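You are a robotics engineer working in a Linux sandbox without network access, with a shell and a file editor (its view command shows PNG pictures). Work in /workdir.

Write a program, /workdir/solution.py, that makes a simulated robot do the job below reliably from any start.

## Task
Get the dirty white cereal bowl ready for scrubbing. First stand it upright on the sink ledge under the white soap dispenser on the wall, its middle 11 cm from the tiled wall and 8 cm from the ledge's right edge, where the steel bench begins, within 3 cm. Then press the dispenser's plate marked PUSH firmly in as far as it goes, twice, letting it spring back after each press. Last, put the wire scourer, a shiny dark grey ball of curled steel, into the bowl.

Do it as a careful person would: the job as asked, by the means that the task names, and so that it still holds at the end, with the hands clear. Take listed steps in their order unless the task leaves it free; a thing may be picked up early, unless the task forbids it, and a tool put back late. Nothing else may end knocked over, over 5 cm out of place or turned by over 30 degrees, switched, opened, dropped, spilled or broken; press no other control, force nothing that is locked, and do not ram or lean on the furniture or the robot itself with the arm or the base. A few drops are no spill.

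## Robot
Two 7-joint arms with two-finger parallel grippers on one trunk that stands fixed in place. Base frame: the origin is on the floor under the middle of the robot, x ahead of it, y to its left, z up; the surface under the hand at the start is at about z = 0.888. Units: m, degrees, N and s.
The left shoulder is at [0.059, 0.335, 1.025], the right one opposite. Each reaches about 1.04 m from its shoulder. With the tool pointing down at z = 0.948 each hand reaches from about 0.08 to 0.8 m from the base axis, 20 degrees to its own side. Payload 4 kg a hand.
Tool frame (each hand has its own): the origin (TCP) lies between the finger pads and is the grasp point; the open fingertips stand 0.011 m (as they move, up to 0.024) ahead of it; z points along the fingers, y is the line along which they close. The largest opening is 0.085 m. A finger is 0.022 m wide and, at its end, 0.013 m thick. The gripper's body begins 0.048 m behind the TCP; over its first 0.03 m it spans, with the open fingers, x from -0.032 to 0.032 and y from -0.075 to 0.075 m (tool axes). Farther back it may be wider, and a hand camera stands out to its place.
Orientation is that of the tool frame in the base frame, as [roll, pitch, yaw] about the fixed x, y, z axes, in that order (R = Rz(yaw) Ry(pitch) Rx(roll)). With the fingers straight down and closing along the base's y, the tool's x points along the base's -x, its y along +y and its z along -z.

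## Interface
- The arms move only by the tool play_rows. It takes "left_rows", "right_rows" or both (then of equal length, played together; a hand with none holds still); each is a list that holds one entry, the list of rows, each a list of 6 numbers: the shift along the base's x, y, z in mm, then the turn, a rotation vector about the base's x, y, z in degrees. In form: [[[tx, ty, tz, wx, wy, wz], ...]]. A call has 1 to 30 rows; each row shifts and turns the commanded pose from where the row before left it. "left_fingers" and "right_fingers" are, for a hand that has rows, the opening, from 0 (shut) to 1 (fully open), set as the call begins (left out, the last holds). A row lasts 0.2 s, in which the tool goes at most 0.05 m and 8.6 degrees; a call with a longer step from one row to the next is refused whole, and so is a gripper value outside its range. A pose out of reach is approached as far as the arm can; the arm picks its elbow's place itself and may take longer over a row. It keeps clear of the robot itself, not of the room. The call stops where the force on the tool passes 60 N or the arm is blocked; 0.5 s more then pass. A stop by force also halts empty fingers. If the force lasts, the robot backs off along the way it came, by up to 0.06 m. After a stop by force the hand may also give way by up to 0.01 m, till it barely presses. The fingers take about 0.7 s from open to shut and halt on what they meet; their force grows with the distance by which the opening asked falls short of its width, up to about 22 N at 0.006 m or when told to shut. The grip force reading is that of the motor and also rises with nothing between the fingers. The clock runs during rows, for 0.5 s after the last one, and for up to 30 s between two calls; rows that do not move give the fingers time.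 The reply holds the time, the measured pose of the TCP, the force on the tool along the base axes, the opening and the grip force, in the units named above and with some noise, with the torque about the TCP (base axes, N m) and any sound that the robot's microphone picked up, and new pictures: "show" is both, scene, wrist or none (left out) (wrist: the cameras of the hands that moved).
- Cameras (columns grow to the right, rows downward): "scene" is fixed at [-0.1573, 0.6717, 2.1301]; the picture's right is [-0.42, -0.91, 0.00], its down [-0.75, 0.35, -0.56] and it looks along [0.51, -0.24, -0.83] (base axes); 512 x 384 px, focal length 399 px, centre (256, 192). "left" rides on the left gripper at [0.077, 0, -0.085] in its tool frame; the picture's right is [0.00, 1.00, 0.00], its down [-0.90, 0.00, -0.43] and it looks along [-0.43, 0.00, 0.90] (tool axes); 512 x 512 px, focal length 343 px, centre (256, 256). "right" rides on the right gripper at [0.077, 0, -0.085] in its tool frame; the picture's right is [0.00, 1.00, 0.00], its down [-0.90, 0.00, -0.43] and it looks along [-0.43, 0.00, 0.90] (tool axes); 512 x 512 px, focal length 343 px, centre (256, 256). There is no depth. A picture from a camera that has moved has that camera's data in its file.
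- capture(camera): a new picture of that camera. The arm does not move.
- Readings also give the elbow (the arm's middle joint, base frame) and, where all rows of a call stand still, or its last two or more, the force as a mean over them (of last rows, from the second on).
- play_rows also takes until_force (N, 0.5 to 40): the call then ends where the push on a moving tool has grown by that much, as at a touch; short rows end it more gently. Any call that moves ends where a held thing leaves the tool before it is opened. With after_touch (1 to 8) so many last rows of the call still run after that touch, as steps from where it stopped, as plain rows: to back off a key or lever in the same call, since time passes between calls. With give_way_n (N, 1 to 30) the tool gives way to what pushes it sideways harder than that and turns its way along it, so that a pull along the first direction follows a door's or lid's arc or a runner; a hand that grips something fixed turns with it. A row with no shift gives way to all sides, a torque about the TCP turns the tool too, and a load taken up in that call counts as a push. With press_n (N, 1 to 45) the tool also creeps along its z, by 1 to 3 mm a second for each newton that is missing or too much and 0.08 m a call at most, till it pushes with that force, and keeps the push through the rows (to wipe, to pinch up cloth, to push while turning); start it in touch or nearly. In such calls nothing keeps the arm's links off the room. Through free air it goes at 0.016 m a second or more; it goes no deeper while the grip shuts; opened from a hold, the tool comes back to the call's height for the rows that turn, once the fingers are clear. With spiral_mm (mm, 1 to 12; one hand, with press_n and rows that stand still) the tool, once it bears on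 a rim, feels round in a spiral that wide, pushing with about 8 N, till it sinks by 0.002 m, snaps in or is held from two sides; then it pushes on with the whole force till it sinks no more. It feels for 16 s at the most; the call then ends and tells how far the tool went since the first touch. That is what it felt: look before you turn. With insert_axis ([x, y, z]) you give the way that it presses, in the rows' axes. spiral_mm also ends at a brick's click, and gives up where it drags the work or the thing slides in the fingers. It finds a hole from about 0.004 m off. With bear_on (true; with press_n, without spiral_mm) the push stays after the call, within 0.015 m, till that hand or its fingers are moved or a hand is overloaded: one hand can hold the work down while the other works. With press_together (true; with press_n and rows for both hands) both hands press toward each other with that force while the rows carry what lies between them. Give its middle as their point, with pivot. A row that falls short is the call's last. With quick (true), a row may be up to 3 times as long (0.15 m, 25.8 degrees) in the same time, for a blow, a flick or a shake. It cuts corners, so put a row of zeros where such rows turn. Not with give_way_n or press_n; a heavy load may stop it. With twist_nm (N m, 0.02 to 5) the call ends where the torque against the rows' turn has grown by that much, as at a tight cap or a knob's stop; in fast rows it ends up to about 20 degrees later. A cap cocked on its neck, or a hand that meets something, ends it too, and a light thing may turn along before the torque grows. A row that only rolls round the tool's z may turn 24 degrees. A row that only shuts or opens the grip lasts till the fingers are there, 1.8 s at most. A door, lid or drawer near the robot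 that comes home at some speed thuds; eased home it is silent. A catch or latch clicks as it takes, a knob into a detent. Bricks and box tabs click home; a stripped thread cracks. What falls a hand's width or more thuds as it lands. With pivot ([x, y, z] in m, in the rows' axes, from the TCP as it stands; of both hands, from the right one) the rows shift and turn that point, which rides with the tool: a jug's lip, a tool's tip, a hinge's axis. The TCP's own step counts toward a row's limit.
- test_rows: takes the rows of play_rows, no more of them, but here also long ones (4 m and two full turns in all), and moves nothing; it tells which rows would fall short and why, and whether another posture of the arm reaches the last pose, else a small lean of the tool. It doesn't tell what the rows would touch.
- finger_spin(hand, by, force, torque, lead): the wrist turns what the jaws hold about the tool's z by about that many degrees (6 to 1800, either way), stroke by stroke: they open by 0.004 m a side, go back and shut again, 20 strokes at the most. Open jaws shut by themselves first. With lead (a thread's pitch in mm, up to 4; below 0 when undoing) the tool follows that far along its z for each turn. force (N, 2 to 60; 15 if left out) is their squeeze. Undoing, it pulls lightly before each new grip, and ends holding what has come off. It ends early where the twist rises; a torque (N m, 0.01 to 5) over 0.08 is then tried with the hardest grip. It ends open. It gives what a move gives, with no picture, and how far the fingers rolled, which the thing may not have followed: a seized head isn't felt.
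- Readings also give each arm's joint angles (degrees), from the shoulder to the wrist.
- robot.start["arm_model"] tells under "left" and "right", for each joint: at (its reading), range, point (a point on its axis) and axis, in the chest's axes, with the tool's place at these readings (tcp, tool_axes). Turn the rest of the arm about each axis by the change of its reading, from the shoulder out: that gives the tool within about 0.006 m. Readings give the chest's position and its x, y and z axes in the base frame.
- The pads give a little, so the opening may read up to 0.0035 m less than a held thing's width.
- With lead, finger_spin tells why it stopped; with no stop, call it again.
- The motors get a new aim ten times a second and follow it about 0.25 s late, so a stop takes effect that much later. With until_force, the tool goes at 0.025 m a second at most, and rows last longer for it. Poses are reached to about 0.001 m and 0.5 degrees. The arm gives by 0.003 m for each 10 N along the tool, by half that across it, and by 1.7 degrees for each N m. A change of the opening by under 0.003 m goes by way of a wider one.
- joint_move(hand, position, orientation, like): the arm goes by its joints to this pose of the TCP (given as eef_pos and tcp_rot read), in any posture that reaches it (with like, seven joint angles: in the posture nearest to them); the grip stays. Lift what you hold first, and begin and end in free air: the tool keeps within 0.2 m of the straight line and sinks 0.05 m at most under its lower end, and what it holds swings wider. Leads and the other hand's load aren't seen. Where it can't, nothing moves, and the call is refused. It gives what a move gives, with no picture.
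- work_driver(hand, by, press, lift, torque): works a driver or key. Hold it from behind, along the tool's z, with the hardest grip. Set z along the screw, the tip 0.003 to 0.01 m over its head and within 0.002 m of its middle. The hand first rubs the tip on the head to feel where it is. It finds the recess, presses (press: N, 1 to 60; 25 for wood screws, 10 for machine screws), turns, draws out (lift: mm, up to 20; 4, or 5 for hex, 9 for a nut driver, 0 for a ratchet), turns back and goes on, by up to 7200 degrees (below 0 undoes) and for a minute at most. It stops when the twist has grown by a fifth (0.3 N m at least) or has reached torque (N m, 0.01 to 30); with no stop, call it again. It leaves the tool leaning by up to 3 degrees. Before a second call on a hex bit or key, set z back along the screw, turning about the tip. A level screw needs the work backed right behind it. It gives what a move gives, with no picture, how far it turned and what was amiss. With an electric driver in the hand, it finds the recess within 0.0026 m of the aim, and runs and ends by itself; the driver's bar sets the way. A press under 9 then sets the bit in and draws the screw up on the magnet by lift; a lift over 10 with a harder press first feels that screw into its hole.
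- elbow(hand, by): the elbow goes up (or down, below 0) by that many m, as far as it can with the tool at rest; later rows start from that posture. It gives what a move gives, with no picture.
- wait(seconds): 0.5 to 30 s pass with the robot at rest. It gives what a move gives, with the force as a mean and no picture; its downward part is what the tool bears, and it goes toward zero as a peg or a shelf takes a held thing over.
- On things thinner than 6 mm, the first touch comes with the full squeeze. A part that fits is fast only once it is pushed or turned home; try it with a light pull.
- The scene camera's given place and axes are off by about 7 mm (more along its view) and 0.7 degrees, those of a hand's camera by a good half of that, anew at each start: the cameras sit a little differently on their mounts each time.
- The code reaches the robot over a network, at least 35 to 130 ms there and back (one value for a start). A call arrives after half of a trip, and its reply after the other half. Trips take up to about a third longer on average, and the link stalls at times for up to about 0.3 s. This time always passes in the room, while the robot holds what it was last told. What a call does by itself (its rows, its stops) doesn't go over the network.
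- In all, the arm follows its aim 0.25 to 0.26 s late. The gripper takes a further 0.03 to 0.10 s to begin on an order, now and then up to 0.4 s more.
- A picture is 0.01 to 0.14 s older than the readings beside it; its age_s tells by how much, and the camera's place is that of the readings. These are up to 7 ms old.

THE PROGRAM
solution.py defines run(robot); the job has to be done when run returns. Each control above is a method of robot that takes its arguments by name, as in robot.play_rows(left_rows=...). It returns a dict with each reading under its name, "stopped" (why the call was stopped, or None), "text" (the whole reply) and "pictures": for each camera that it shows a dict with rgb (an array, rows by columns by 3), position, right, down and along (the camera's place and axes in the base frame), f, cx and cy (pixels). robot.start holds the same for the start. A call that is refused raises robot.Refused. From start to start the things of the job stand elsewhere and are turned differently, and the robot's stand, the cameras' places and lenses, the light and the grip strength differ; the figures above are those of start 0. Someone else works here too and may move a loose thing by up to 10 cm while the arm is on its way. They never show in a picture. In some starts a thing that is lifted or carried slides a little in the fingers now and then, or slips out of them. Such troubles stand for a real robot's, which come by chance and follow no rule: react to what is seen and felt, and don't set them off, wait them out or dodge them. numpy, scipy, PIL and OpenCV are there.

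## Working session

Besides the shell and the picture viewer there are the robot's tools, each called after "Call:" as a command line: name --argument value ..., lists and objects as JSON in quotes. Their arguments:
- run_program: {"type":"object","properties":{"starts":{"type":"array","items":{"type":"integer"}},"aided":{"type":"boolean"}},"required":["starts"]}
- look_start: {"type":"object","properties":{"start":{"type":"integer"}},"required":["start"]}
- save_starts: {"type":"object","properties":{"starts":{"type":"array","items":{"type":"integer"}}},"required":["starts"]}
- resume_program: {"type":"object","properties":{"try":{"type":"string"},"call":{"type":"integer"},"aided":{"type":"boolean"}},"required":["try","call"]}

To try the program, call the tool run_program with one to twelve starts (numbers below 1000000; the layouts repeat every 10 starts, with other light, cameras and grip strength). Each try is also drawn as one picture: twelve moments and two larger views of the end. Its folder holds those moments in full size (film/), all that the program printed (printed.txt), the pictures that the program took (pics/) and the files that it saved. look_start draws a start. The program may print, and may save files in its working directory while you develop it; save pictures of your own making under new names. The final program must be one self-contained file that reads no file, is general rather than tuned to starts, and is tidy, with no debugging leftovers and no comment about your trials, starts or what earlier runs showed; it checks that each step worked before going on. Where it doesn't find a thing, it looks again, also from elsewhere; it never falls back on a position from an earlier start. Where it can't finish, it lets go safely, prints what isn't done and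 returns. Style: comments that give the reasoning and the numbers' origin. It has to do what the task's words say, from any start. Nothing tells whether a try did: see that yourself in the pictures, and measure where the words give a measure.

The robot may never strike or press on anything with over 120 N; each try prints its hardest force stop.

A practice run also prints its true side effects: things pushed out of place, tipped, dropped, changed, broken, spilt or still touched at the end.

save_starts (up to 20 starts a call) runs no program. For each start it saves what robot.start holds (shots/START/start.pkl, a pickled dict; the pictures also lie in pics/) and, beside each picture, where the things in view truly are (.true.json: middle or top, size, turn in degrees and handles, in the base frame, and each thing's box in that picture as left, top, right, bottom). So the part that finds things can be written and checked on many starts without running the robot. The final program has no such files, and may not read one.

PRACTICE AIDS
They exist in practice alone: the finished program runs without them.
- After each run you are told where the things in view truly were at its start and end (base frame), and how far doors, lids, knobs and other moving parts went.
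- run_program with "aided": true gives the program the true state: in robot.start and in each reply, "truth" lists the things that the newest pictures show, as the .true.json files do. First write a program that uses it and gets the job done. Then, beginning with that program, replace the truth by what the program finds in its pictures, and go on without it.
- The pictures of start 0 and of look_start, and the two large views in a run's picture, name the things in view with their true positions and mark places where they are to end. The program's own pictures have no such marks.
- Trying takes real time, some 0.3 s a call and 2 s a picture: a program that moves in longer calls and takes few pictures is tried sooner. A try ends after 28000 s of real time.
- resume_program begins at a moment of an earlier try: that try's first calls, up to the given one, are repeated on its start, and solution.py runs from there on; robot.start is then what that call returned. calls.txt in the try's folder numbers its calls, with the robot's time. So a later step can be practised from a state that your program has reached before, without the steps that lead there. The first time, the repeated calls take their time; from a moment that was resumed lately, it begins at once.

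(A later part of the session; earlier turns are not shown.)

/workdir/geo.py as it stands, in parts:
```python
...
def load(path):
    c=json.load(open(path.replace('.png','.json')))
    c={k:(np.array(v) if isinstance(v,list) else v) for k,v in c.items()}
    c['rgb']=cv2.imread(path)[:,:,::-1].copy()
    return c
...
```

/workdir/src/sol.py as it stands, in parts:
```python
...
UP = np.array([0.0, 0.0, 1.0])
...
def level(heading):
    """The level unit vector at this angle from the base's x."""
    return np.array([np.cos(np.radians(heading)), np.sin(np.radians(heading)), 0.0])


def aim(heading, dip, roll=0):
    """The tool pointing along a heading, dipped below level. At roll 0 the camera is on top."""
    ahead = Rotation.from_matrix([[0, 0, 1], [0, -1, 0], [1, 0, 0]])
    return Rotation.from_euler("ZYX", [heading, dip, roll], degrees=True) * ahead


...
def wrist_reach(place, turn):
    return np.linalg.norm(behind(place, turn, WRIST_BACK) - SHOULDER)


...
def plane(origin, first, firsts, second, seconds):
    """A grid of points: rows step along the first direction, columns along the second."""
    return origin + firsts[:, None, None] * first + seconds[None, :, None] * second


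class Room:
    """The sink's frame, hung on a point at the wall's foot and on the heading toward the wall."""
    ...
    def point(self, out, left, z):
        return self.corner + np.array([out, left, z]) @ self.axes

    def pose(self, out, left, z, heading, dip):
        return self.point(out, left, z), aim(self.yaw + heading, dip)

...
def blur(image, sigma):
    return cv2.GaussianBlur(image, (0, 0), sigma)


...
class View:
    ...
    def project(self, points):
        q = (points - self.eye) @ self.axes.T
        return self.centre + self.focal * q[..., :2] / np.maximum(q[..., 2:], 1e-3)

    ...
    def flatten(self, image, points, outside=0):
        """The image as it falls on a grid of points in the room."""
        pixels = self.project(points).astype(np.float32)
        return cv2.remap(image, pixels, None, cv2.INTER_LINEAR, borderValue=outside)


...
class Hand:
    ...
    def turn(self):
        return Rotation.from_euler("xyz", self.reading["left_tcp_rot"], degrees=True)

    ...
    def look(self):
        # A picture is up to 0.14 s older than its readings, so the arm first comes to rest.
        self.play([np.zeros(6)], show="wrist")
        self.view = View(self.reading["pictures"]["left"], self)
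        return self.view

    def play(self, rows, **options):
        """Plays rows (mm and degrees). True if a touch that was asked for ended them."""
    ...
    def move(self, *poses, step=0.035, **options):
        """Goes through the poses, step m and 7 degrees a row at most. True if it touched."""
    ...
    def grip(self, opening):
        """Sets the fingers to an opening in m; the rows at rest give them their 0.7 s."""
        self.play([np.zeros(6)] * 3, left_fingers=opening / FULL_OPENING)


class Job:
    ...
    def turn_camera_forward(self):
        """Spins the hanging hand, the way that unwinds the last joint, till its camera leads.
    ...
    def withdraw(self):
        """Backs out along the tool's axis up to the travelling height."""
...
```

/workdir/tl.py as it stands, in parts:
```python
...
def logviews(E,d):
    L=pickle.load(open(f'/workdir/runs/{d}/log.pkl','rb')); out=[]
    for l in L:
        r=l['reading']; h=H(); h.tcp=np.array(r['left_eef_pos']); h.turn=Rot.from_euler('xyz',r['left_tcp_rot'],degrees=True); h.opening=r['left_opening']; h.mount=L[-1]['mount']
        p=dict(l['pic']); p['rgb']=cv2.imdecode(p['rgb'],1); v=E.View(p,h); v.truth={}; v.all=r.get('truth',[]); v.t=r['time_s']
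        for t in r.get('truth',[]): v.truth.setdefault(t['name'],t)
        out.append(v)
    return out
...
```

View /workdir/tmp/m.png

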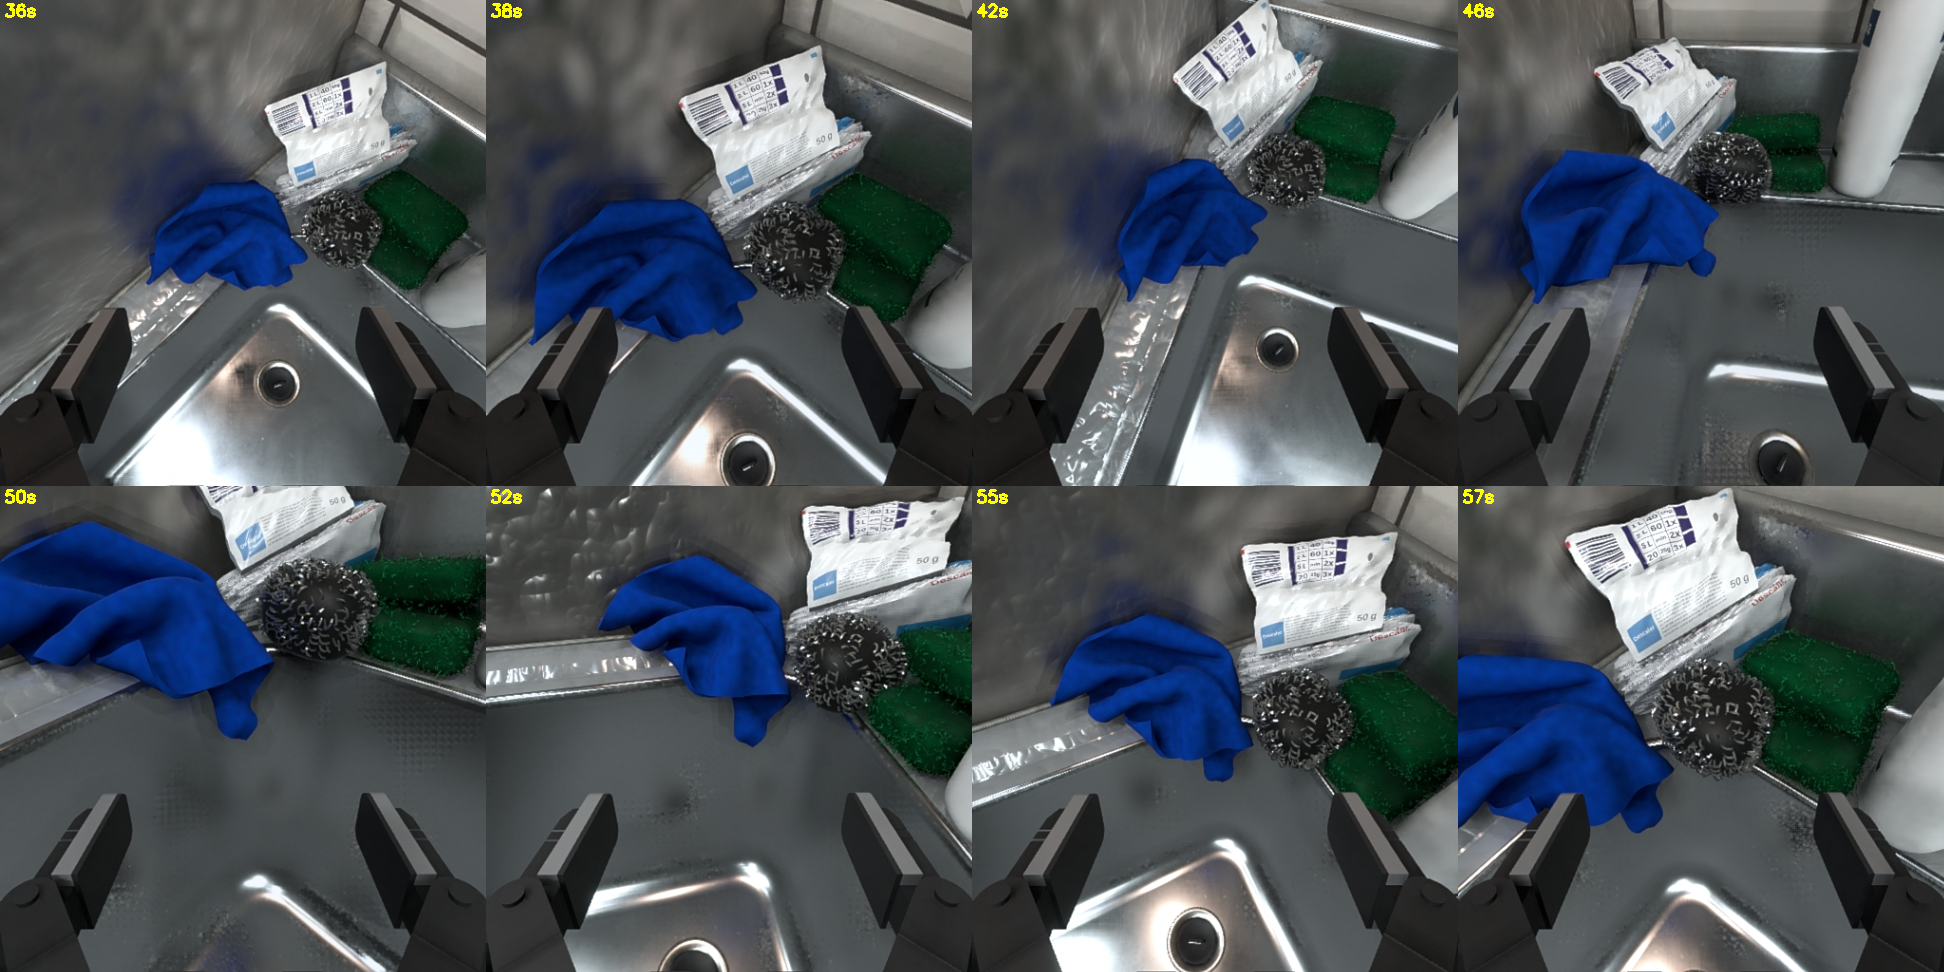

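```bash
cd /workdir && cat > carve.py <<'E'
import sys; sys.path.insert(0,'/workdir')
from tl import *; import sol
vs=logviews(sol,'013_start21')[3:]
S=np.array([.77,.982,.905])
g=np.mgrid[-.18:.12:.002,-.14:.14:.002,-.07:.08:.002].transpose(1,2,3,0); P=S+g
def masks(v):
    r,gr,b=cv2.GaussianBlur(v.rgb,(0,0),.7).transpose(2,0,1)
    blue=(b>2.2*r+12)&(b>1.5*gr+5); green=(gr>1.6*r+5)&(gr>1.3*b+3)
    out=[]
    for m in(blue,green):
        m=cv2.morphologyEx(m.astype(np.uint8),cv2.MORPH_OPEN,np.ones((3,3),np.uint8))
        m=cv2.morphologyEx(m,cv2.MORPH_CLOSE,np.ones((5,5),np.uint8))
        n,l,st,_=cv2.connectedComponentsWithStats(m); out.append((l==1+np.argmax(st[1:,4])).astype(np.uint8))
    fing=np.zeros((512,512),np.uint8)
    cv2.fillPoly(fing,[np.array([[108,322],[135,322],[140,365],[92,470],[85,512],[0,512],[0,410],[50,400],[90,340]]),np.array([[362,322],[392,322],[420,350],[455,400],[512,420],[512,512],[420,512],[400,465],[360,365]])],1)
    fing=cv2.dilate(fing,np.ones((15,15),np.uint8))
    ball=np.zeros((512,512),np.uint8); c=v.project(S); cv2.circle(ball,tuple(int(x) for x in c),int(v.focal*.037/((S-v.eye)@v.axes[2])),1,-1)
    return out[0],out[1],fing,ball
keep=[np.ones(P.shape[:3],bool) for _ in range(2)]; seen=[np.zeros(P.shape[:3]) for _ in range(2)]; ims=[]
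for v in vs:
    bl,gn,fi,ba=masks(v); px=np.round(v.project(P)).astype(int); ins=(px>=0).all(-1)&(px<512).all(-1); px=np.clip(px,0,511)
    behind=np.linalg.norm(P-v.eye,axis=-1)>np.linalg.norm(S-v.eye)-.01
    for k,m in enumerate((bl,gn)):
        a=m[px[...,1],px[...,0]]>0
        keep[k]&=a|~ins|(fi[px[...,1],px[...,0]]>0)|((ba[px[...,1],px[...,0]]>0)&behind); seen[k]+=a&ins
    ims.append(np.dstack([bl*255,gn*255,(fi|ba)*120]).astype(np.uint8))
cl=keep[0]&(seen[0]>=4); pd=keep[1]&(seen[1]>=3)&(P[...,2]>.88)
pickle.dump((g[cl],g[pd]),open('tmp/hull.pkl','wb'))
import matplotlib; matplotlib.use('Agg'); import matplotlib.pyplot as plt
H=np.where(cl|pd,g[...,2],-1).max(2)*1000; H[H<-500]=np.nan
plt.figure(figsize=(13,11)); X,Y=g[:,:,0,0]*1000,g[:,:,0,1]*1000
c=plt.contourf(-Y,X,H,np.arange(-70,71,5),cmap='turbo'); plt.colorbar(); plt.clabel(plt.contour(-Y,X,H,[-20,-10,0,10,20,30],colors='k',linewidths=.6))
t=np.linspace(0,6.3,99); plt.plot(35*np.cos(t),35*np.sin(t),'k'); plt.gca().set_aspect(1); plt.grid(); plt.xlabel('-y mm'); plt.ylabel('x mm'); plt.tight_layout(); plt.savefig('tmp/m.png',dpi=80)
for n in('microfibre cloth','scouring pad','cream cleaner bottle','wad of empty wrappers','wire scourer'):
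    for t in vs[0].all:
        if t['name']==n: print({k:x for k,x in t.items() if k!='box'})
E
python carve.py
```

```text
Traceback (most recent call last):
  File "/workdir/carve.py", line 29, in <module>
    import matplotlib; matplotlib.use('Agg'); import matplotlib.pyplot as plt
    ^^^^^^^^^^^^^^^^^
ModuleNotFoundError: No module named 'matplotlib'
```

```bash
cd /workdir && python - <<'E'
s=open('carve.py').read()
i=s.index('import matplotlib'); j=s.index("for n in('micro")
s=s[:i]+'''H=np.where(cl|pd,g[...,2],-1).max(2)*1000
K=7; im=cv2.applyColorMap(np.clip((H+50)*2.3,0,255).astype(np.uint8),cv2.COLORMAP_TURBO); im[H<-500]=255
im=np.ascontiguousarray(cv2.resize(im[::-1,::-1],None,fx=K,fy=K,interpolation=cv2.INTER_NEAREST))
def uv(x,y): return (int((140-y)/2*K),int((120-x)/2*K))
for i in range(0,H.shape[0],5):
    for j in range(0,H.shape[1],5):
        if H[i,j]>-500: u=uv(-180+2*i+1,-140+2*j+1); cv2.putText(im,'%d'%H[i,j],(u[0]-10,u[1]+4),0,.38,(0,0,0),1)
for a in range(-180,141,20):
    cv2.putText(im,str(a),(0,uv(a,0)[1]),0,.45,(0,0,0),1); cv2.putText(im,str(a),(uv(0,a)[0]-10,12),0,.45,(0,0,0),1)
cv2.circle(im,uv(0,0),int(35/2*K),(0,0,0),1)
for h in(30,36,45):
    d=sol.level(h); n=sol.level(h+90)
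    for sg in(1,-1):
        q=[d*a+n*b*sg for a,b in((3,40),(3,53),(-45,62),(-60,75),(-90,70))]
        cv2.polylines(im,[np.array([uv(*p[:2]) for p in q])],False,{30:(255,0,255),36:(0,0,0),45:(0,0,255)}[h],1)
cv2.circle(im,uv(41,-128),int(30/2*K),(0,0,0),1)
cv2.imwrite('tmp/m.png',im)
'''+s[j:]
open('carve.py','w').write(s)
E
python carve.py
```

```text
{'name': 'microfibre cloth', 'centre': [0.69, 1.052, 0.902], 'corners': [[0.748, 1.09, 0.902], [0.613, 1.098, 0.911], [0.593, 1.079, 0.908], [0.735, 0.992, 0.874]], 'top_z': 0.954}
{'name': 'scouring pad', 'centre': [0.831, 0.943, 0.919], 'corners': [[0.861, 0.981, 0.917], [0.815, 0.99, 0.919], [0.8, 0.905, 0.92], [0.847, 0.898, 0.918]], 'top_z': 0.937}
{'name': 'scouring pad', 'centre': [0.811, 0.922, 0.894], 'corners': [[0.847, 0.901, 0.894], [0.844, 0.95, 0.885], [0.777, 0.949, 0.899], [0.775, 0.896, 0.887]], 'top_z': 0.907}
{'name': 'cream cleaner bottle', 'centre': [0.811, 0.854, 1.028], 'size': [0.083, 0.057, 0.296], 'yaw': -18.0, 'tilt': 0, 'foot_top_z': [0.88, 1.176]}
{'name': 'wad of empty wrappers', 'centre': [0.82, 1.021, 0.912], 'corners': [[0.875, 1.006, 0.911], [0.761, 1.061, 0.91], [0.752, 1.044, 0.909], [0.868, 0.988, 0.909]], 'top_z': 0.958}
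{'name': 'wire scourer', 'centre': [0.77, 0.982, 0.905], 'corners': [[0.798, 0.959, 0.899], [0.795, 1.013, 0.892], [0.746, 1.014, 0.909], [0.756, 0.945, 0.901]], 'top_z': 0.931}
```

View /workdir/tmp/m.png

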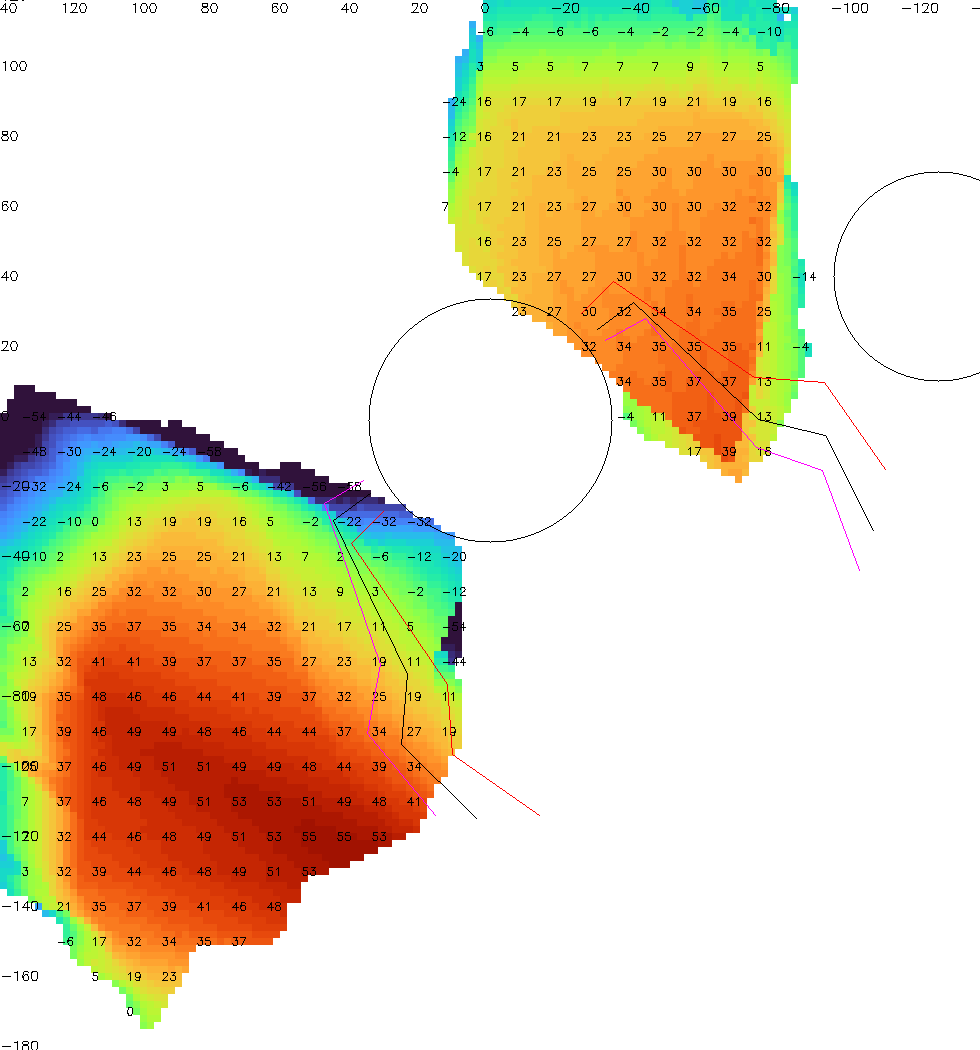

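```bash
cd /workdir && cat > stereo.py <<'E'
import sys; sys.path.insert(0,'/workdir')
from tl import *; import sol
from scipy.optimize import least_squares
vs=logviews(sol,'013_start21')[3:]
S=np.array([.77,.982,.905])
# refine the camera's rotation/offset on its mount from feature matches
sift=cv2.SIFT_create(3000,contrastThreshold=.015); F=[sift.detectAndCompute(cv2.resize(np.clip((v.log-2.5)*80,0,255).astype(np.uint8),None,fx=2,fy=2),None) for v in vs]
M=[]
for i in range(8):
    for j in range(i):
        for a,b in cv2.BFMatcher().knnMatch(F[i][1],F[j][1],2):
            if a.distance<.65*b.distance:
                p,q=(np.array(F[i][0][a.queryIdx].pt)+.5)/2-.5,(np.array(F[j][0][a.trainIdx].pt)+.5)/2-.5
                if np.linalg.norm(p-q)>8: M.append((i,j,p,q))
A0=[v.axes.copy() for v in vs]; m0=vs[0].mount.copy()
def setp(x):
    for v,a in zip(vs,A0): v.axes=Rot.from_rotvec(x[:3]).as_matrix()@a; v.mount=m0+x[3:6]
def ray(v,p): r=(p-v.centre)/v.focal@v.axes[:2]+v.axes[2]; return r/np.linalg.norm(r)
def res(x):
    setp(x); o=[]
    for i,j,p,q in M:
        n=np.cross(ray(vs[i],p),ray(vs[j],q)); o.append((vs[i].eye-vs[j].eye)@n/np.linalg.norm(n)*1000)
    return np.r_[o,x[3:6]*1000*2]
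r=least_squares(res,np.zeros(6),loss='cauchy',f_scale=.5,x_scale=[.01]*3+[.002]*3); print(len(M),np.degrees(r.x[:3]),r.x[3:]*1000,np.median(abs(res(np.zeros(6)))),np.median(abs(res(r.x)))); setp(r.x)
def hp(v):
    g=np.log(v.rgb.max(2)+10); return g
pts=[];cols=[]
for ri in (1,6,7,4,5):
    ref=vs[ri]; px=np.dstack(np.indices((512,512),np.float32)[::-1]); rays=(px-ref.centre)/ref.focal@ref.axes[:2]+ref.axes[2]
    I=sol.blur(hp(ref),.8); bx=lambda a:sol.blur(a,4)
    mI=bx(I); vI=bx(I*I)-mI**2; D=np.arange(.09,.34,.001); C=[]
    for d in D:
        Pt=ref.eye+rays*d; cs=[]
        for k,v in enumerate(vs):
            if k==ri: continue
            J=v.flatten(sol.blur(hp(v),.8),Pt); mJ=bx(J); cs.append((bx(I*J)-mI*mJ)/np.sqrt((vI+1e-4)*(np.abs(bx(J*J)-mJ**2)+1e-4)))
        C.append(np.sort(cs,0)[-3:].mean(0))
    C=np.array(C); k=C.argmax(0); ok=C.max(0)>.72
    Pt=ref.eye+rays*D[k][...,None]
    pts.append(Pt[ok]-S); cols.append(ref.rgb[ok])
pickle.dump((pts,cols),open('tmp/cloud.pkl','wb'))
E
time python stereo.py; cat > cloud.py <<'E'
import sys; sys.path.insert(0,'/workdir')
from tl import *; import sol
from scipy.spatial import cKDTree
pts,cols=pickle.load(open('tmp/cloud.pkl','rb'))
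T=[cKDTree(p) for p in pts]; P=[];C=[]
for i,(p,c) in enumerate(zip(pts,cols)):
    n=sum(T[j].query(p,distance_upper_bound=.0015)[0]<1 for j in range(5) if j!=i); P.append(p[n>=2]); C.append(c[n>=2])
P=np.vstack(P)*1000; C=np.vstack(C); r,gr,b=C.T
blue=(b>2.2*r+12)&(b>1.5*gr+5); green=(gr>1.6*r+5)&(gr>1.3*b+3)
pickle.dump((P,C,blue,green),open('tmp/cloud2.pkl','wb'))
K=4; im=np.full((260*K,280*K,3),255,np.uint8); o=np.argsort(P[:,2]); H=np.full((26,28),-99.)
def uv(x,y): return (int((140-y)*K),int((120-x)*K))
for p,c in zip(P[o],C[o]):
    if p[2]>-70 and p[2]<75:
        cv2.circle(im,uv(*p[:2]),2,[int(min(255,x*1.3+60)) for x in c[::-1]],-1); i,j=int((120-p[0])//10),int((140-p[1])//10)
        if 0<=i<26 and 0<=j<28: H[i,j]=p[2]
for i in range(26):
    for j in range(28):
        if H[i,j]>-99: cv2.putText(im,'%d'%H[i,j],(j*40+8,i*40+24),0,.45,(0,0,200),1)
for a in range(-140,141,20):
    cv2.putText(im,str(a),(0,uv(a,0)[1]),0,.45,(0,0,0),1); cv2.putText(im,str(a),(uv(0,a)[0]-10,12),0,.45,(0,0,0),1)
cv2.circle(im,uv(0,0),35*K,(0,0,0),1)
for h in(36,):
    d=sol.level(h); n=sol.level(h+90)
    for sg in(1,-1):
        q=[d*a+n*b*sg for a,b in((3,40),(3,53),(-45,62),(-60,75),(-90,70))]
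        cv2.polylines(im,[np.array([uv(*p[:2]) for p in q])],False,(0,0,0),1)
cv2.imwrite('tmp/m.png',im)
E
python cloud.py && echo ok
```

```text
1228 [ 0.4016  0.0077 -0.0838] [ 3.2146 -1.0083 -1.1973] 0.45967849440202946 0.32177159335118827
ok
real	7m21.608s
user	7m18.547s
sys	0m23.351s
```

View /workdir/tmp/m.png

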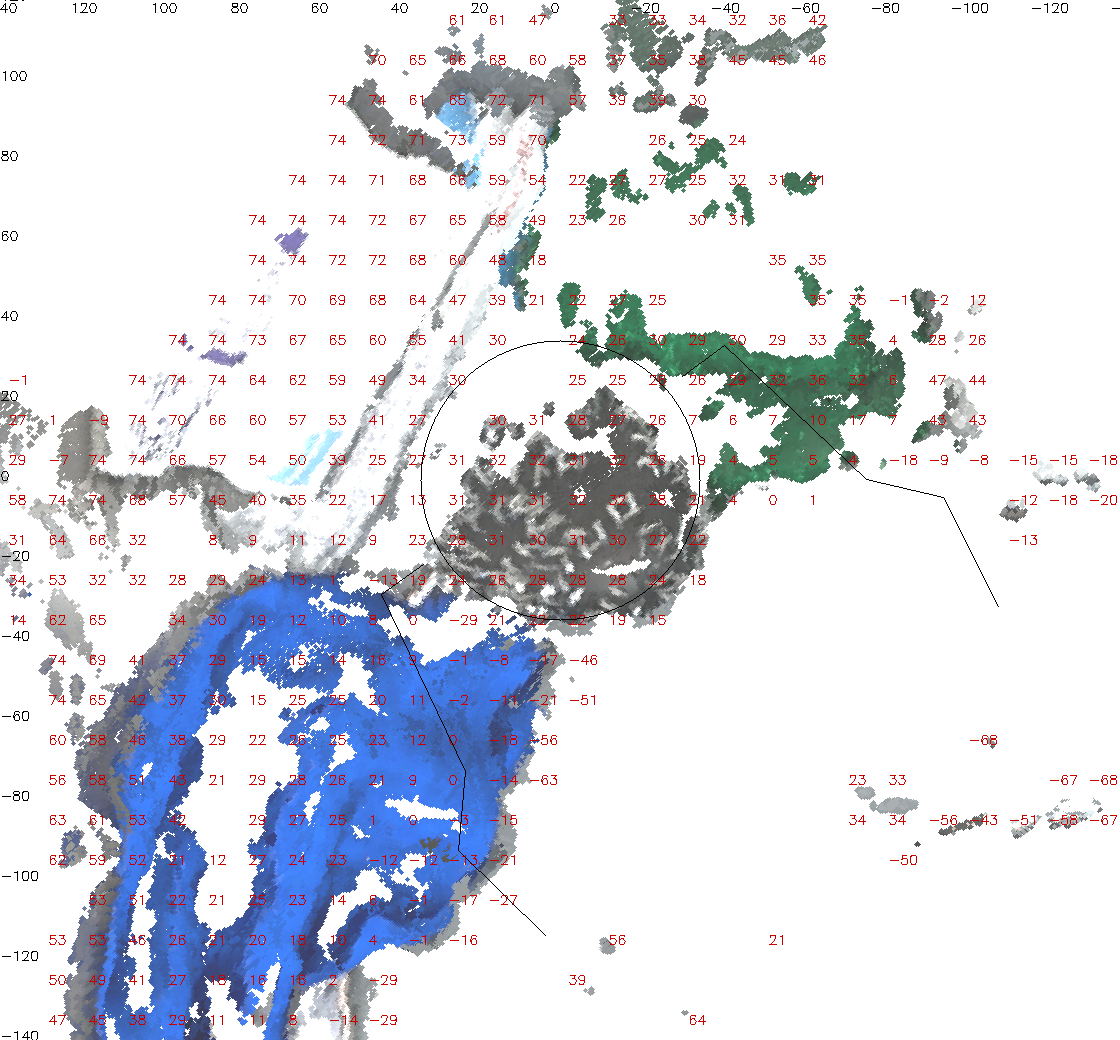

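```bash
cd /workdir
cat > tmp/a.py <<'E'
import sys; sys.path.insert(0,'/workdir')
from tl import *; import sol
vs=logviews(sol,'013_start21')[3:]
S=np.array([.77,.982,.878]); ims=[]
for k in (0,2,3,4,5,6):
    v=vs[k]; a=np.arange(.08,-.12,-.0004); b=np.arange(.12,-.12,-.0004)
    im=np.clip(v.flatten(v.rgb,sol.plane(S,sol.level(0),a,sol.level(90),b))[:,:,::-1]*1.6,0,255).astype(np.uint8)
    for t in range(-100,101,20):
        cv2.line(im,(0,int((80-t)*2.5)),(600,int((80-t)*2.5)),(0,255,255) if t==0 else (0,110,110),1); cv2.line(im,(int((120-t)*2.5),0),(int((120-t)*2.5),500),(0,255,255) if t==0 else (0,110,110),1)
    ims.append(im)
cv2.imwrite('tmp/m.png',np.vstack([np.hstack(ims[:3]),np.hstack(ims[3:])]))
E
python tmp/a.py && echo ok
```

```text
ok
```

View /workdir/tmp/m.png

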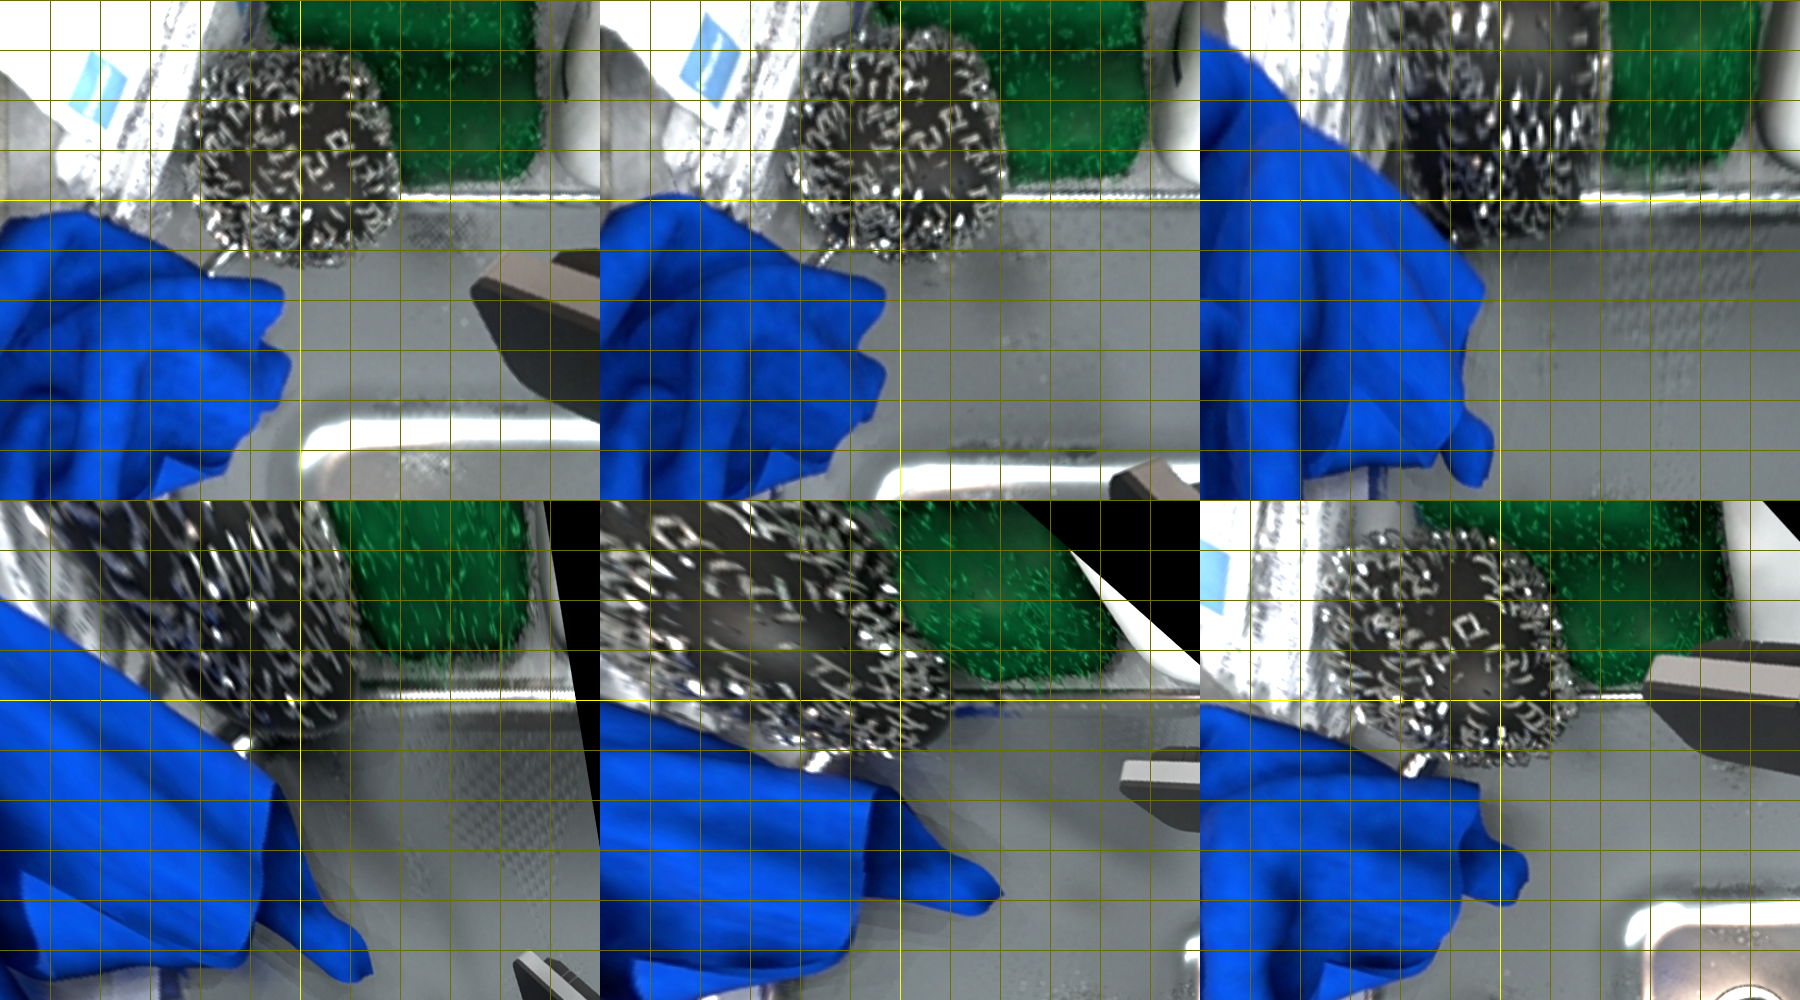

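```bash
cd /workdir && cat > clear.py <<'E'
import sys; sys.path.insert(0,'/workdir')
from tl import *; import sol, itertools
from scipy.spatial import cKDTree
P,C,blue,green=pickle.load(open('tmp/cloud2.pkl','rb')); P=P-[0,0,3]
cl=np.vstack([P[blue&(P[:,2]<55)&(P[:,1]>0)&(P[:,0]<-20)],[[-37,8,-27],[-50,12,-50],[-45,10,-40]]])
pd=P[green]; wd=P[(C.min(1)>110)&(P[:,1]>0)&(P[:,0]>-25)&(P[:,2]>-20)]
Tc,Tp,Tw=cKDTree(cl),cKDTree(pd),cKDTree(wd)
def box(x,y,z,n=3):
    g=np.array(list(itertools.product(*[np.linspace(a,b,max(2,int(abs(b-a)/n)+1)) for a,b in(x,y,z)]))); 
    on=np.zeros(len(g),bool)
    for k,(a,b) in enumerate((x,y,z)): on|=np.isclose(g[:,k],a)|np.isclose(g[:,k],b)
    return g[on]
def tip(o): return np.interp(o,[0,20,40,60,70,80,85],[24,24,22.5,19,16.5,13,11])
def hand(o):
    t=tip(o)-11; f=np.vstack([box((-11,11),(o/2,o/2+9),(-26.5+t,11+t)),box((-7,7),(o/2,o/2+13),(-26.5+t,5+t)),box((-14,14),(o/2,o/2+22),(-42+t,-24+t),4),box((-19,19),(o/2-12,o/2+10),(-58+t,-40+t),5),box((-12,12),(30,o/2+32),(-78,-48),5)])
    return np.vstack([f,f*[1,-1,1]]),np.vstack([box((-32,32),(-42,42),(-140,-48),8),box((45,98),(-24,24),(-112,-68),6)])
def rim(p):
    d=np.where((p[:,1]>-21)&(p[:,0]>-70),65-np.hypot(p[:,0]+70,p[:,1]+21),np.minimum(-5-p[:,0],44-p[:,1])); h=p[:,2]+25
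    return np.where((d>0)&(h>0),np.hypot(d,h),np.maximum(d,h))
def bottle(p):
    q=Rot.from_euler('z',18,degrees=True).apply(p-[41,-128,0]); r=np.hypot(q[:,0]/41.5,q[:,1]/28.5); return (r-1)*np.hypot(q[:,0],q[:,1])/r
def clear(h,dp,ro,off,o,shift=(0,0,0)):
    R=sol.aim(h,dp,ro); f,b=hand(o); f=R.apply(f+off)+shift; b=R.apply(b+off)+shift; p=np.vstack([f,b])
    reach=[sol.wrist_reach(np.array(S)+R.apply(off)/1000,R) for S in((.77,1.032,.905),(.82,.982,.905))]
    return dict(cloth=Tc.query(p)[0].min(),pads=Tp.query(p)[0].min(),wad=Tw.query(p)[0].min(),rim=rim(p).min(),bottle=bottle(p).min(),reach=(.735-max(reach))*1000)
def show(*a,**k): print(a,' '.join('%s %.0f'%kv for kv in clear(*a,**k).items()))
if __name__=='__main__':
    show(36,27,-10,[7,0,-8],80); show(36,27,-10,[7,0,-8],76.5)
    for h in(30,38,46):
        for ro in(-70,-80,-90,-100,90):
            show(h,28,ro,[0,0,-8],78)
E
python clear.py
```

```text
(36, 27, -10, [7, 0, -8], 80) cloth 2 pads 0 wad 5 rim 12 bottle 19 reach 14
(36, 27, -10, [7, 0, -8], 76.5) cloth 3 pads 0 wad 3 rim 11 bottle 21 reach 14
(30, 28, -70, [0, 0, -8], 78) cloth 0 pads 6 wad 10 rim 4 bottle 52 reach 7
(30, 28, -80, [0, 0, -8], 78) cloth 5 pads 9 wad 8 rim 4 bottle 58 reach 7
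(30, 28, -90, [0, 0, -8], 78) cloth 12 pads 14 wad 6 rim 1 bottle 65 reach 7
(30, 28, -100, [0, 0, -8], 78) cloth 8 pads 20 wad 5 rim -3 bottle 61 reach 7
(30, 28, 90, [0, 0, -8], 78) cloth 12 pads 14 wad 6 rim 1 bottle 2 reach 7
(38, 28, -70, [0, 0, -8], 78) cloth 2 pads 5 wad 10 rim 6 bottle 45 reach 16
(38, 28, -80, [0, 0, -8], 78) cloth 10 pads 10 wad 7 rim 3 bottle 51 reach 16
(38, 28, -90, [0, 0, -8], 78) cloth 16 pads 16 wad 5 rim -1 bottle 57 reach 16
(38, 28, -100, [0, 0, -8], 78) cloth 22 pads 18 wad 5 rim -6 bottle 51 reach 16
(38, 28, 90, [0, 0, -8], 78) cloth 16 pads 16 wad 5 rim -1 bottle -10 reach 16
(46, 28, -70, [0, 0, -8], 78) cloth 6 pads 6 wad 8 rim 5 bottle 35 reach 14
(46, 28, -80, [0, 0, -8], 78) cloth 14 pads 13 wad 6 rim 1 bottle 41 reach 14
(46, 28, -90, [0, 0, -8], 78) cloth 21 pads 19 wad 5 rim -4 bottle 48 reach 14
(46, 28, -100, [0, 0, -8], 78) cloth 28 pads 14 wad 5 rim -9 bottle 41 reach 14
(46, 28, 90, [0, 0, -8], 78) cloth 21 pads 19 wad 5 rim -4 bottle -20 reach 14
```

```bash
cd /workdir && cat > exp2.py <<'E'

def run(robot):
    job=Job(robot); h=job.hand
    def T(n): return [np.array(t['centre']) for t in h.reading['truth'] if t['name']==n]
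    P=dict(d=16,u=0,left=0,roll=-78,head=40,dip=30,op=76,seq=[(62,0,0),(54,0,0),(46,2,2),(38,4,4)]); v=K[round(float(robot.start['pictures']['scene']['position'][0]),4)]; P.update(v); print('VAR',v)
    off=np.array([t for t in robot.start['truth'] if 'push pad' in t['name']][0]['handles'][0])-[0.796,0.36,1.17]
    room=job.room=Room(np.array([.9,.29,0])+off*[1,1,0],0)
    job.turn_camera_forward()
    h.move(room.pose(.28,.10,1.12,0,35),room.pose(.40,.49,1.06,42,27),left_fingers=P['op']/85)
    ref=[('wire scourer','S',[0.77,1.032,0.905]),('scouring pad','lo',[0.811,0.972,0.894]),('scouring pad','up',[0.831,0.993,0.919]),('microfibre cloth','cl',[0.69,1.102,0.902]),('wad of empty wrappers','wad',[0.82,1.071,0.912]),('empty descaler sachet','sach',[0.814,1.101,0.962])]
    def rep(tag):
        h.look(); o=[]
        for n,k,c in ref:
            d=[x-c-off for x in T(n)]
            if not d: o.append(k+'?'); continue
            d=min(d,key=np.linalg.norm)*1000
            if np.linalg.norm(d)>1 and not(k=='S' and np.linalg.norm(d)>30): o.append(k+'(%.0f %.0f %.0f)'%tuple(d) if k=='S' else k+'%.0f'%np.linalg.norm(d))
        t=T('wire scourer')
        print(tag,' '.join(o),'in(%.0f %.0f %.0f)'%tuple(h.turn.inv().apply(t[0]-h.tcp)*1000) if t else '','o%.0f F%.0f'%(h.opening*1000,np.linalg.norm(h.force)),end=' | ')
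    s=np.array([0.77,1.032,0.905])+off
    R=aim(P['head'],P['dip'],P['roll']); g=s+R.apply([P['left'],P['u'],-P['d']])/1000
    try:
        h.move((behind(g,R,.13),R)); h.look(); h.move((behind(g,R,.05),R)); h.look()
        if h.move((g,R),step=.004,until_force=4): print('TOUCH',np.round(R.inv().apply(h.tcp-g)*1000))
        rep('in'); b=-level(P['head'])
        for op,mb,mu in P['seq']:
            row=np.r_[(b*mb+UP*mu)/2,0,0,0]; h.play([row,row],left_fingers=op/85); rep(op)
        h.move((h.tcp+b*.025+UP*.02,R),step=.006); rep('out')
        for op in(21,10): h.play([np.zeros(6)],left_fingers=op/85)
        h.grip(0); rep('shut')
        job.withdraw(); h.move((room.point(.40,.47,1.02),h.turn)); h.move(room.pose(.36,.14,1.05,10,50)); h.play([np.zeros(6)]*10); h.look()
        t=T('wire scourer'); print('carried',np.round(h.turn.inv().apply(t[0]-h.tcp)*1000) if t else None,h.opening)
    except Hitch as e: print('HITCH',e)
E
cat > mkvar.py <<'E'
import pickle,sys
V=eval(sys.argv[1]); K={}
for i,v in V.items():
    K[round(float(pickle.load(open(f'/workdir/shots/{i}/start.pkl','rb'))['pictures']['scene']['position'][0]),4)]=v
open('/workdir/solution.py','w').write(open('/workdir/src/sol.py').read()+f'K={K}\n'+open('/workdir/exp2.py').read()+open('/workdir/src/dev.py').read())
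E
python mkvar.py "{0:{},1:dict(d=13,dip=34,roll=-72),3:dict(d=10,dip=36,roll=-75,op=80)}"
```

```text
(no output)
```

Call:
run_program --starts '[0,1,3]' --aided true

```text
start 0: the program ran to its end; ended at 53 s after 27 calls; force stops 0; side effects: wire scourer is still touched; picture: runs/014_start0/film.png
truly, at the start (base frame, m): cereal bowl middle [0.38, 0.395, 0.914], turned -90.0 degrees; sink ledge top [0.54, 0.395, 0.88], turned -90.0 degrees; dish soap dispenser push pad middle [0.802, 0.36, 1.172], slid to -0.0 (shut 0.0, open 0.012); wire scourer middle [0.77, 1.032, 0.905]; dish brush middle [0.528, -0.33, 0.908], turned 86.0 degrees; teaspoon middle [0.48, -0.435, 0.895], turned -88.0 degrees; ramekin middle [0.595, -0.1, 0.935], turned -90.0 degrees; sponge middle [0.69, -0.25, 0.904]; spoon middle [0.48, 0.02, 0.897], turned -86.0 degrees; dinner plate middle [0.71, -0.48, 0.9], turned -90.0 degrees; top drawer middle [0.354, -0.542, 0.732], slid to 0.0 (shut 0.0, open 0.42)
truly, at the end (base frame, m): cereal bowl middle [0.38, 0.395, 0.914], turned -90.0 degrees; sink ledge top [0.54, 0.395, 0.88], turned -90.0 degrees; dish soap dispenser push pad middle [0.802, 0.36, 1.172], slid to -0.0 (shut 0.0, open 0.012); wire scourer middle [0.557, 0.433, 1.03]; dish brush middle [0.528, -0.33, 0.908], turned 86.0 degrees; teaspoon middle [0.48, -0.435, 0.895], turned -88.0 degrees; mug middle [0.595, 0.16, 0.959], turned 60.0 degrees; spray trigger middle [0.834, 0.583, 1.112], turned to -0.0 degrees (shut 0.0, open 20.0); tap lever middle [0.75, 0.688, 0.979], turned to 0.0 degrees (shut 0.0, open 38.0); spray head middle [0.83, 0.607, 1.023], turned -80.0 degrees; spray bottle middle [0.826, 0.628, 0.998], turned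 -80.0 degrees; ramekin middle [0.595, -0.1, 0.935], turned -90.0 degrees; sponge middle [0.69, -0.25, 0.904]; tap heat knob middle [0.808, 0.714, 0.946], turned to -0.0 degrees (shut 0.0, open 60.0); spoon middle [0.48, 0.02, 0.897], turned -86.0 degrees; tap spout middle [0.729, 0.77, 1.199], turned to 0.0 degrees (shut -55.0, open 55.0)
truly, parts that move: dish soap dispenser push pad slides from 0 (shut) to 12 (open) mm: -0 at the start, -0 to -0 on the way, -0 at the end; top drawer slides from 0 (shut) to 420 (open) mm: 0 at the start, 0 to 0 on the way, 0 at the end; tap spout turns from -55 (shut) to 55 (open) degrees: 0 at the start, 0 to 0 on the way, 0 at the end; tap lever turns from 0 (shut) to 38 (open) degrees: 0 at the start, 0 to 0 on the way, 0 at the end; tap heat knob turns from 0 (shut) to 60 (open) degrees: -0 at the start, -0 to -0 on the way, -0 at the end; cream cleaner flip lid turns from 0 (shut) to 165 (open) degrees: 150 at the start, 150 to 150 on the way, 150 at the end; spray trigger turns from 0 (shut) to 20 (open) degrees: -0 at the start, -0 to -0 on the way, -0 at the end
VAR {}
in  in(0 -0 17) o77 F1 | 62  in(0 -0 17) o62 F0 | 54 S(2 1 1) wad1 sach1 in(0 2 18) o54 F1 | 46 S(0 1 -1) wad1 sach1 in(0 2 20) o45 F4 | 38 S(1 0 4) lo1 up1 wad1 sach1 in(0 2 23) o36 F0 | out lo1 up1 wad1 sach1 in(1 2 23) o35 F1 | shut lo1 up1 wad1 sach1 in(0 2 25) o12 F1 | carried [ 1.  1. 26.] 0.0111
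cpu 1 sim 52.5

start 1: the program ran to its end; ended at 52 s after 27 calls; force stops 0; side effects: wire scourer is still touched; picture: runs/014_start1/film.png
truly, at the start (base frame, m): cereal bowl middle [0.348, 0.353, 0.914], turned -178.0 degrees; sink ledge top [0.54, 0.345, 0.88], turned -90.0 degrees; dish soap dispenser push pad middle [0.802, 0.31, 1.172], slid to -0.0 (shut 0.0, open 0.012); wire scourer middle [0.77, 0.982, 0.905]; dish brush middle [0.528, -0.38, 0.908], turned 86.0 degrees; teaspoon middle [0.48, -0.485, 0.895], turned -88.0 degrees; ramekin middle [0.595, -0.15, 0.935], turned -90.0 degrees; spoon middle [0.48, -0.03, 0.897], turned -86.0 degrees; sponge middle [0.69, -0.3, 0.904]
truly, at the end (base frame, m): cereal bowl middle [0.348, 0.353, 0.914], turned -178.0 degrees; sink ledge top [0.54, 0.345, 0.88], turned -90.0 degrees; dish soap dispenser push pad middle [0.802, 0.31, 1.172], slid to -0.0 (shut 0.0, open 0.012); wire scourer middle [0.552, 0.384, 1.038]; dish brush middle [0.528, -0.38, 0.908], turned 86.0 degrees; mug middle [0.595, 0.11, 0.959], turned 60.0 degrees; teaspoon middle [0.48, -0.485, 0.895], turned -88.0 degrees; spray trigger middle [0.834, 0.533, 1.112], turned to -0.0 degrees (shut 0.0, open 20.0); tap lever middle [0.75, 0.638, 0.979], turned to 0.0 degrees (shut 0.0, open 38.0); spray head middle [0.83, 0.557, 1.023], turned -80.0 degrees; ramekin middle [0.595, -0.15, 0.935], turned -90.0 degrees; spray bottle middle [0.826, 0.578, 0.998], turned -80.0 degrees; spoon middle [0.48, -0.03, 0.897], turned -86.0 degrees; sponge middle [0.69, -0.3, 0.904]; tap heat knob middle [0.808, 0.664, 0.946], turned to -0.0 degrees (shut 0.0, open 60.0); tap spout middle [0.729, 0.72, 1.199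], turned to 0.0 degrees (shut -55.0, open 55.0)
truly, parts that move: dish soap dispenser push pad slides from 0 (shut) to 12 (open) mm: -0 at the start, -0 to -0 on the way, -0 at the end; tap spout turns from -55 (shut) to 55 (open) degrees: 0 at the start, 0 to 0 on the way, 0 at the end; tap lever turns from 0 (shut) to 38 (open) degrees: 0 at the start, 0 to 0 on the way, 0 at the end; tap heat knob turns from 0 (shut) to 60 (open) degrees: -0 at the start, -0 to -0 on the way, -0 at the end; cream cleaner flip lid turns from 0 (shut) to 165 (open) degrees: 150 at the start, 150 to 150 on the way, 150 at the end; spray trigger turns from 0 (shut) to 20 (open) degrees: -0 at the start, -0 to -0 on the way, -0 at the end
VAR {'d': 13, 'dip': 34, 'roll': -72}
in  in(0 -3 12) o76 F1 | 62 S(2 -0 1) wad1 sach1 in(-1 -1 13) o62 F1 | 54 S(2 1 0) wad2 sach1 in(-0 1 14) o53 F6 | 46 S(0 1 -2) wad2 sach1 in(0 2 16) o44 F6 | 38 S(1 -1 5) lo1 up1 wad3 sach45 in(0 2 17) o38 F1 | out lo1 up1 wad3 sach46 in(0 2 17) o38 F1 | shut lo1 up1 wad3 sach46 in(0 0 20) o11 F1 | carried [-0.  2. 20.] 0.011
cpu 1 sim 51.6

start 3: the program ran to its end; ended at 50 s after 27 calls; force stops 0; side effects: wire scourer is still touched; picture: runs/014_start3/film.png
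truly, at the start (base frame, m): cereal bowl middle [0.356, 0.345, 0.914], turned -90.0 degrees; sink ledge top [0.54, 0.345, 0.88], turned -90.0 degrees; dish soap dispenser push pad middle [0.802, 0.31, 1.172], slid to -0.0 (shut 0.0, open 0.012); wire scourer middle [0.77, 0.982, 0.905]; dish brush middle [0.528, -0.38, 0.908], turned 86.0 degrees; teaspoon middle [0.48, -0.485, 0.895], turned -88.0 degrees; ramekin middle [0.595, -0.15, 0.935], turned -90.0 degrees; spoon middle [0.48, -0.03, 0.897], turned -86.0 degrees; sponge middle [0.69, -0.3, 0.904]
truly, at the end (base frame, m): cereal bowl middle [0.356, 0.345, 0.914], turned -90.0 degrees; sink ledge top [0.54, 0.345, 0.88], turned -90.0 degrees; dish soap dispenser push pad middle [0.802, 0.31, 1.172], slid to -0.0 (shut 0.0, open 0.012); wire scourer middle [0.552, 0.381, 1.036]; dish brush middle [0.528, -0.38, 0.908], turned 86.0 degrees; mug middle [0.595, 0.11, 0.959], turned 60.0 degrees; teaspoon middle [0.48, -0.485, 0.895], turned -88.0 degrees; spray trigger middle [0.834, 0.533, 1.112], turned to -0.0 degrees (shut 0.0, open 20.0); tap lever middle [0.75, 0.638, 0.979], turned to 0.0 degrees (shut 0.0, open 38.0); ramekin middle [0.595, -0.15, 0.935], turned -90.0 degrees; spray head middle [0.83, 0.557, 1.023], turned -80.0 degrees; spray bottle middle [0.826, 0.578, 0.998], turned -80.0 degrees; spoon middle [0.48, -0.03, 0.897], turned -86.0 degrees; sponge middle [0.69, -0.3, 0.904]; tap heat knob middle [0.808, 0.664, 0.946], turned to -0.0 degrees (shut 0.0, open 60.0); tap spout middle [0.729, 0.72, 1.199], turned to 0.0 degrees (shut -55.0, open 55.0)
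truly, parts that move: dish soap dispenser push pad slides from 0 (shut) to 12 (open) mm: -0 at the start, -0 to -0 on the way, -0 at the end; tap spout turns from -55 (shut) to 55 (open) degrees: 0 at the start, 0 to 0 on the way, 0 at the end; tap lever turns from 0 (shut) to 38 (open) degrees: 0 at the start, 0 to 0 on the way, 0 at the end; tap heat knob turns from 0 (shut) to 60 (open) degrees: -0 at the start, -0 to -0 on the way, -0 at the end; cream cleaner flip lid turns from 0 (shut) to 165 (open) degrees: 150 at the start, 150 to 150 on the way, 150 at the end; spray trigger turns from 0 (shut) to 20 (open) degrees: -0 at the start, -0 to -0 on the way, -0 at the end
VAR {'d': 10, 'dip': 36, 'roll': -75, 'op': 80}
in  in(-0 0 10) o81 F1 | 62  in(-0 0 10) o62 F1 | 54 S(0 1 -1) lo1 in(0 1 12) o52 F4 | 46 S(-2 -0 -2) in(-0 2 12) o46 F5 | 38 S(-2 -1 5) lo1 up2 in(0 1 14) o36 F0 | out lo1 up2 in(0 1 15) o35 F1 | shut lo1 up2 in(0 -0 17) o11 F1 | carried [ 0.  1. 18.] 0.0104
cpu 1 sim 50.1
```

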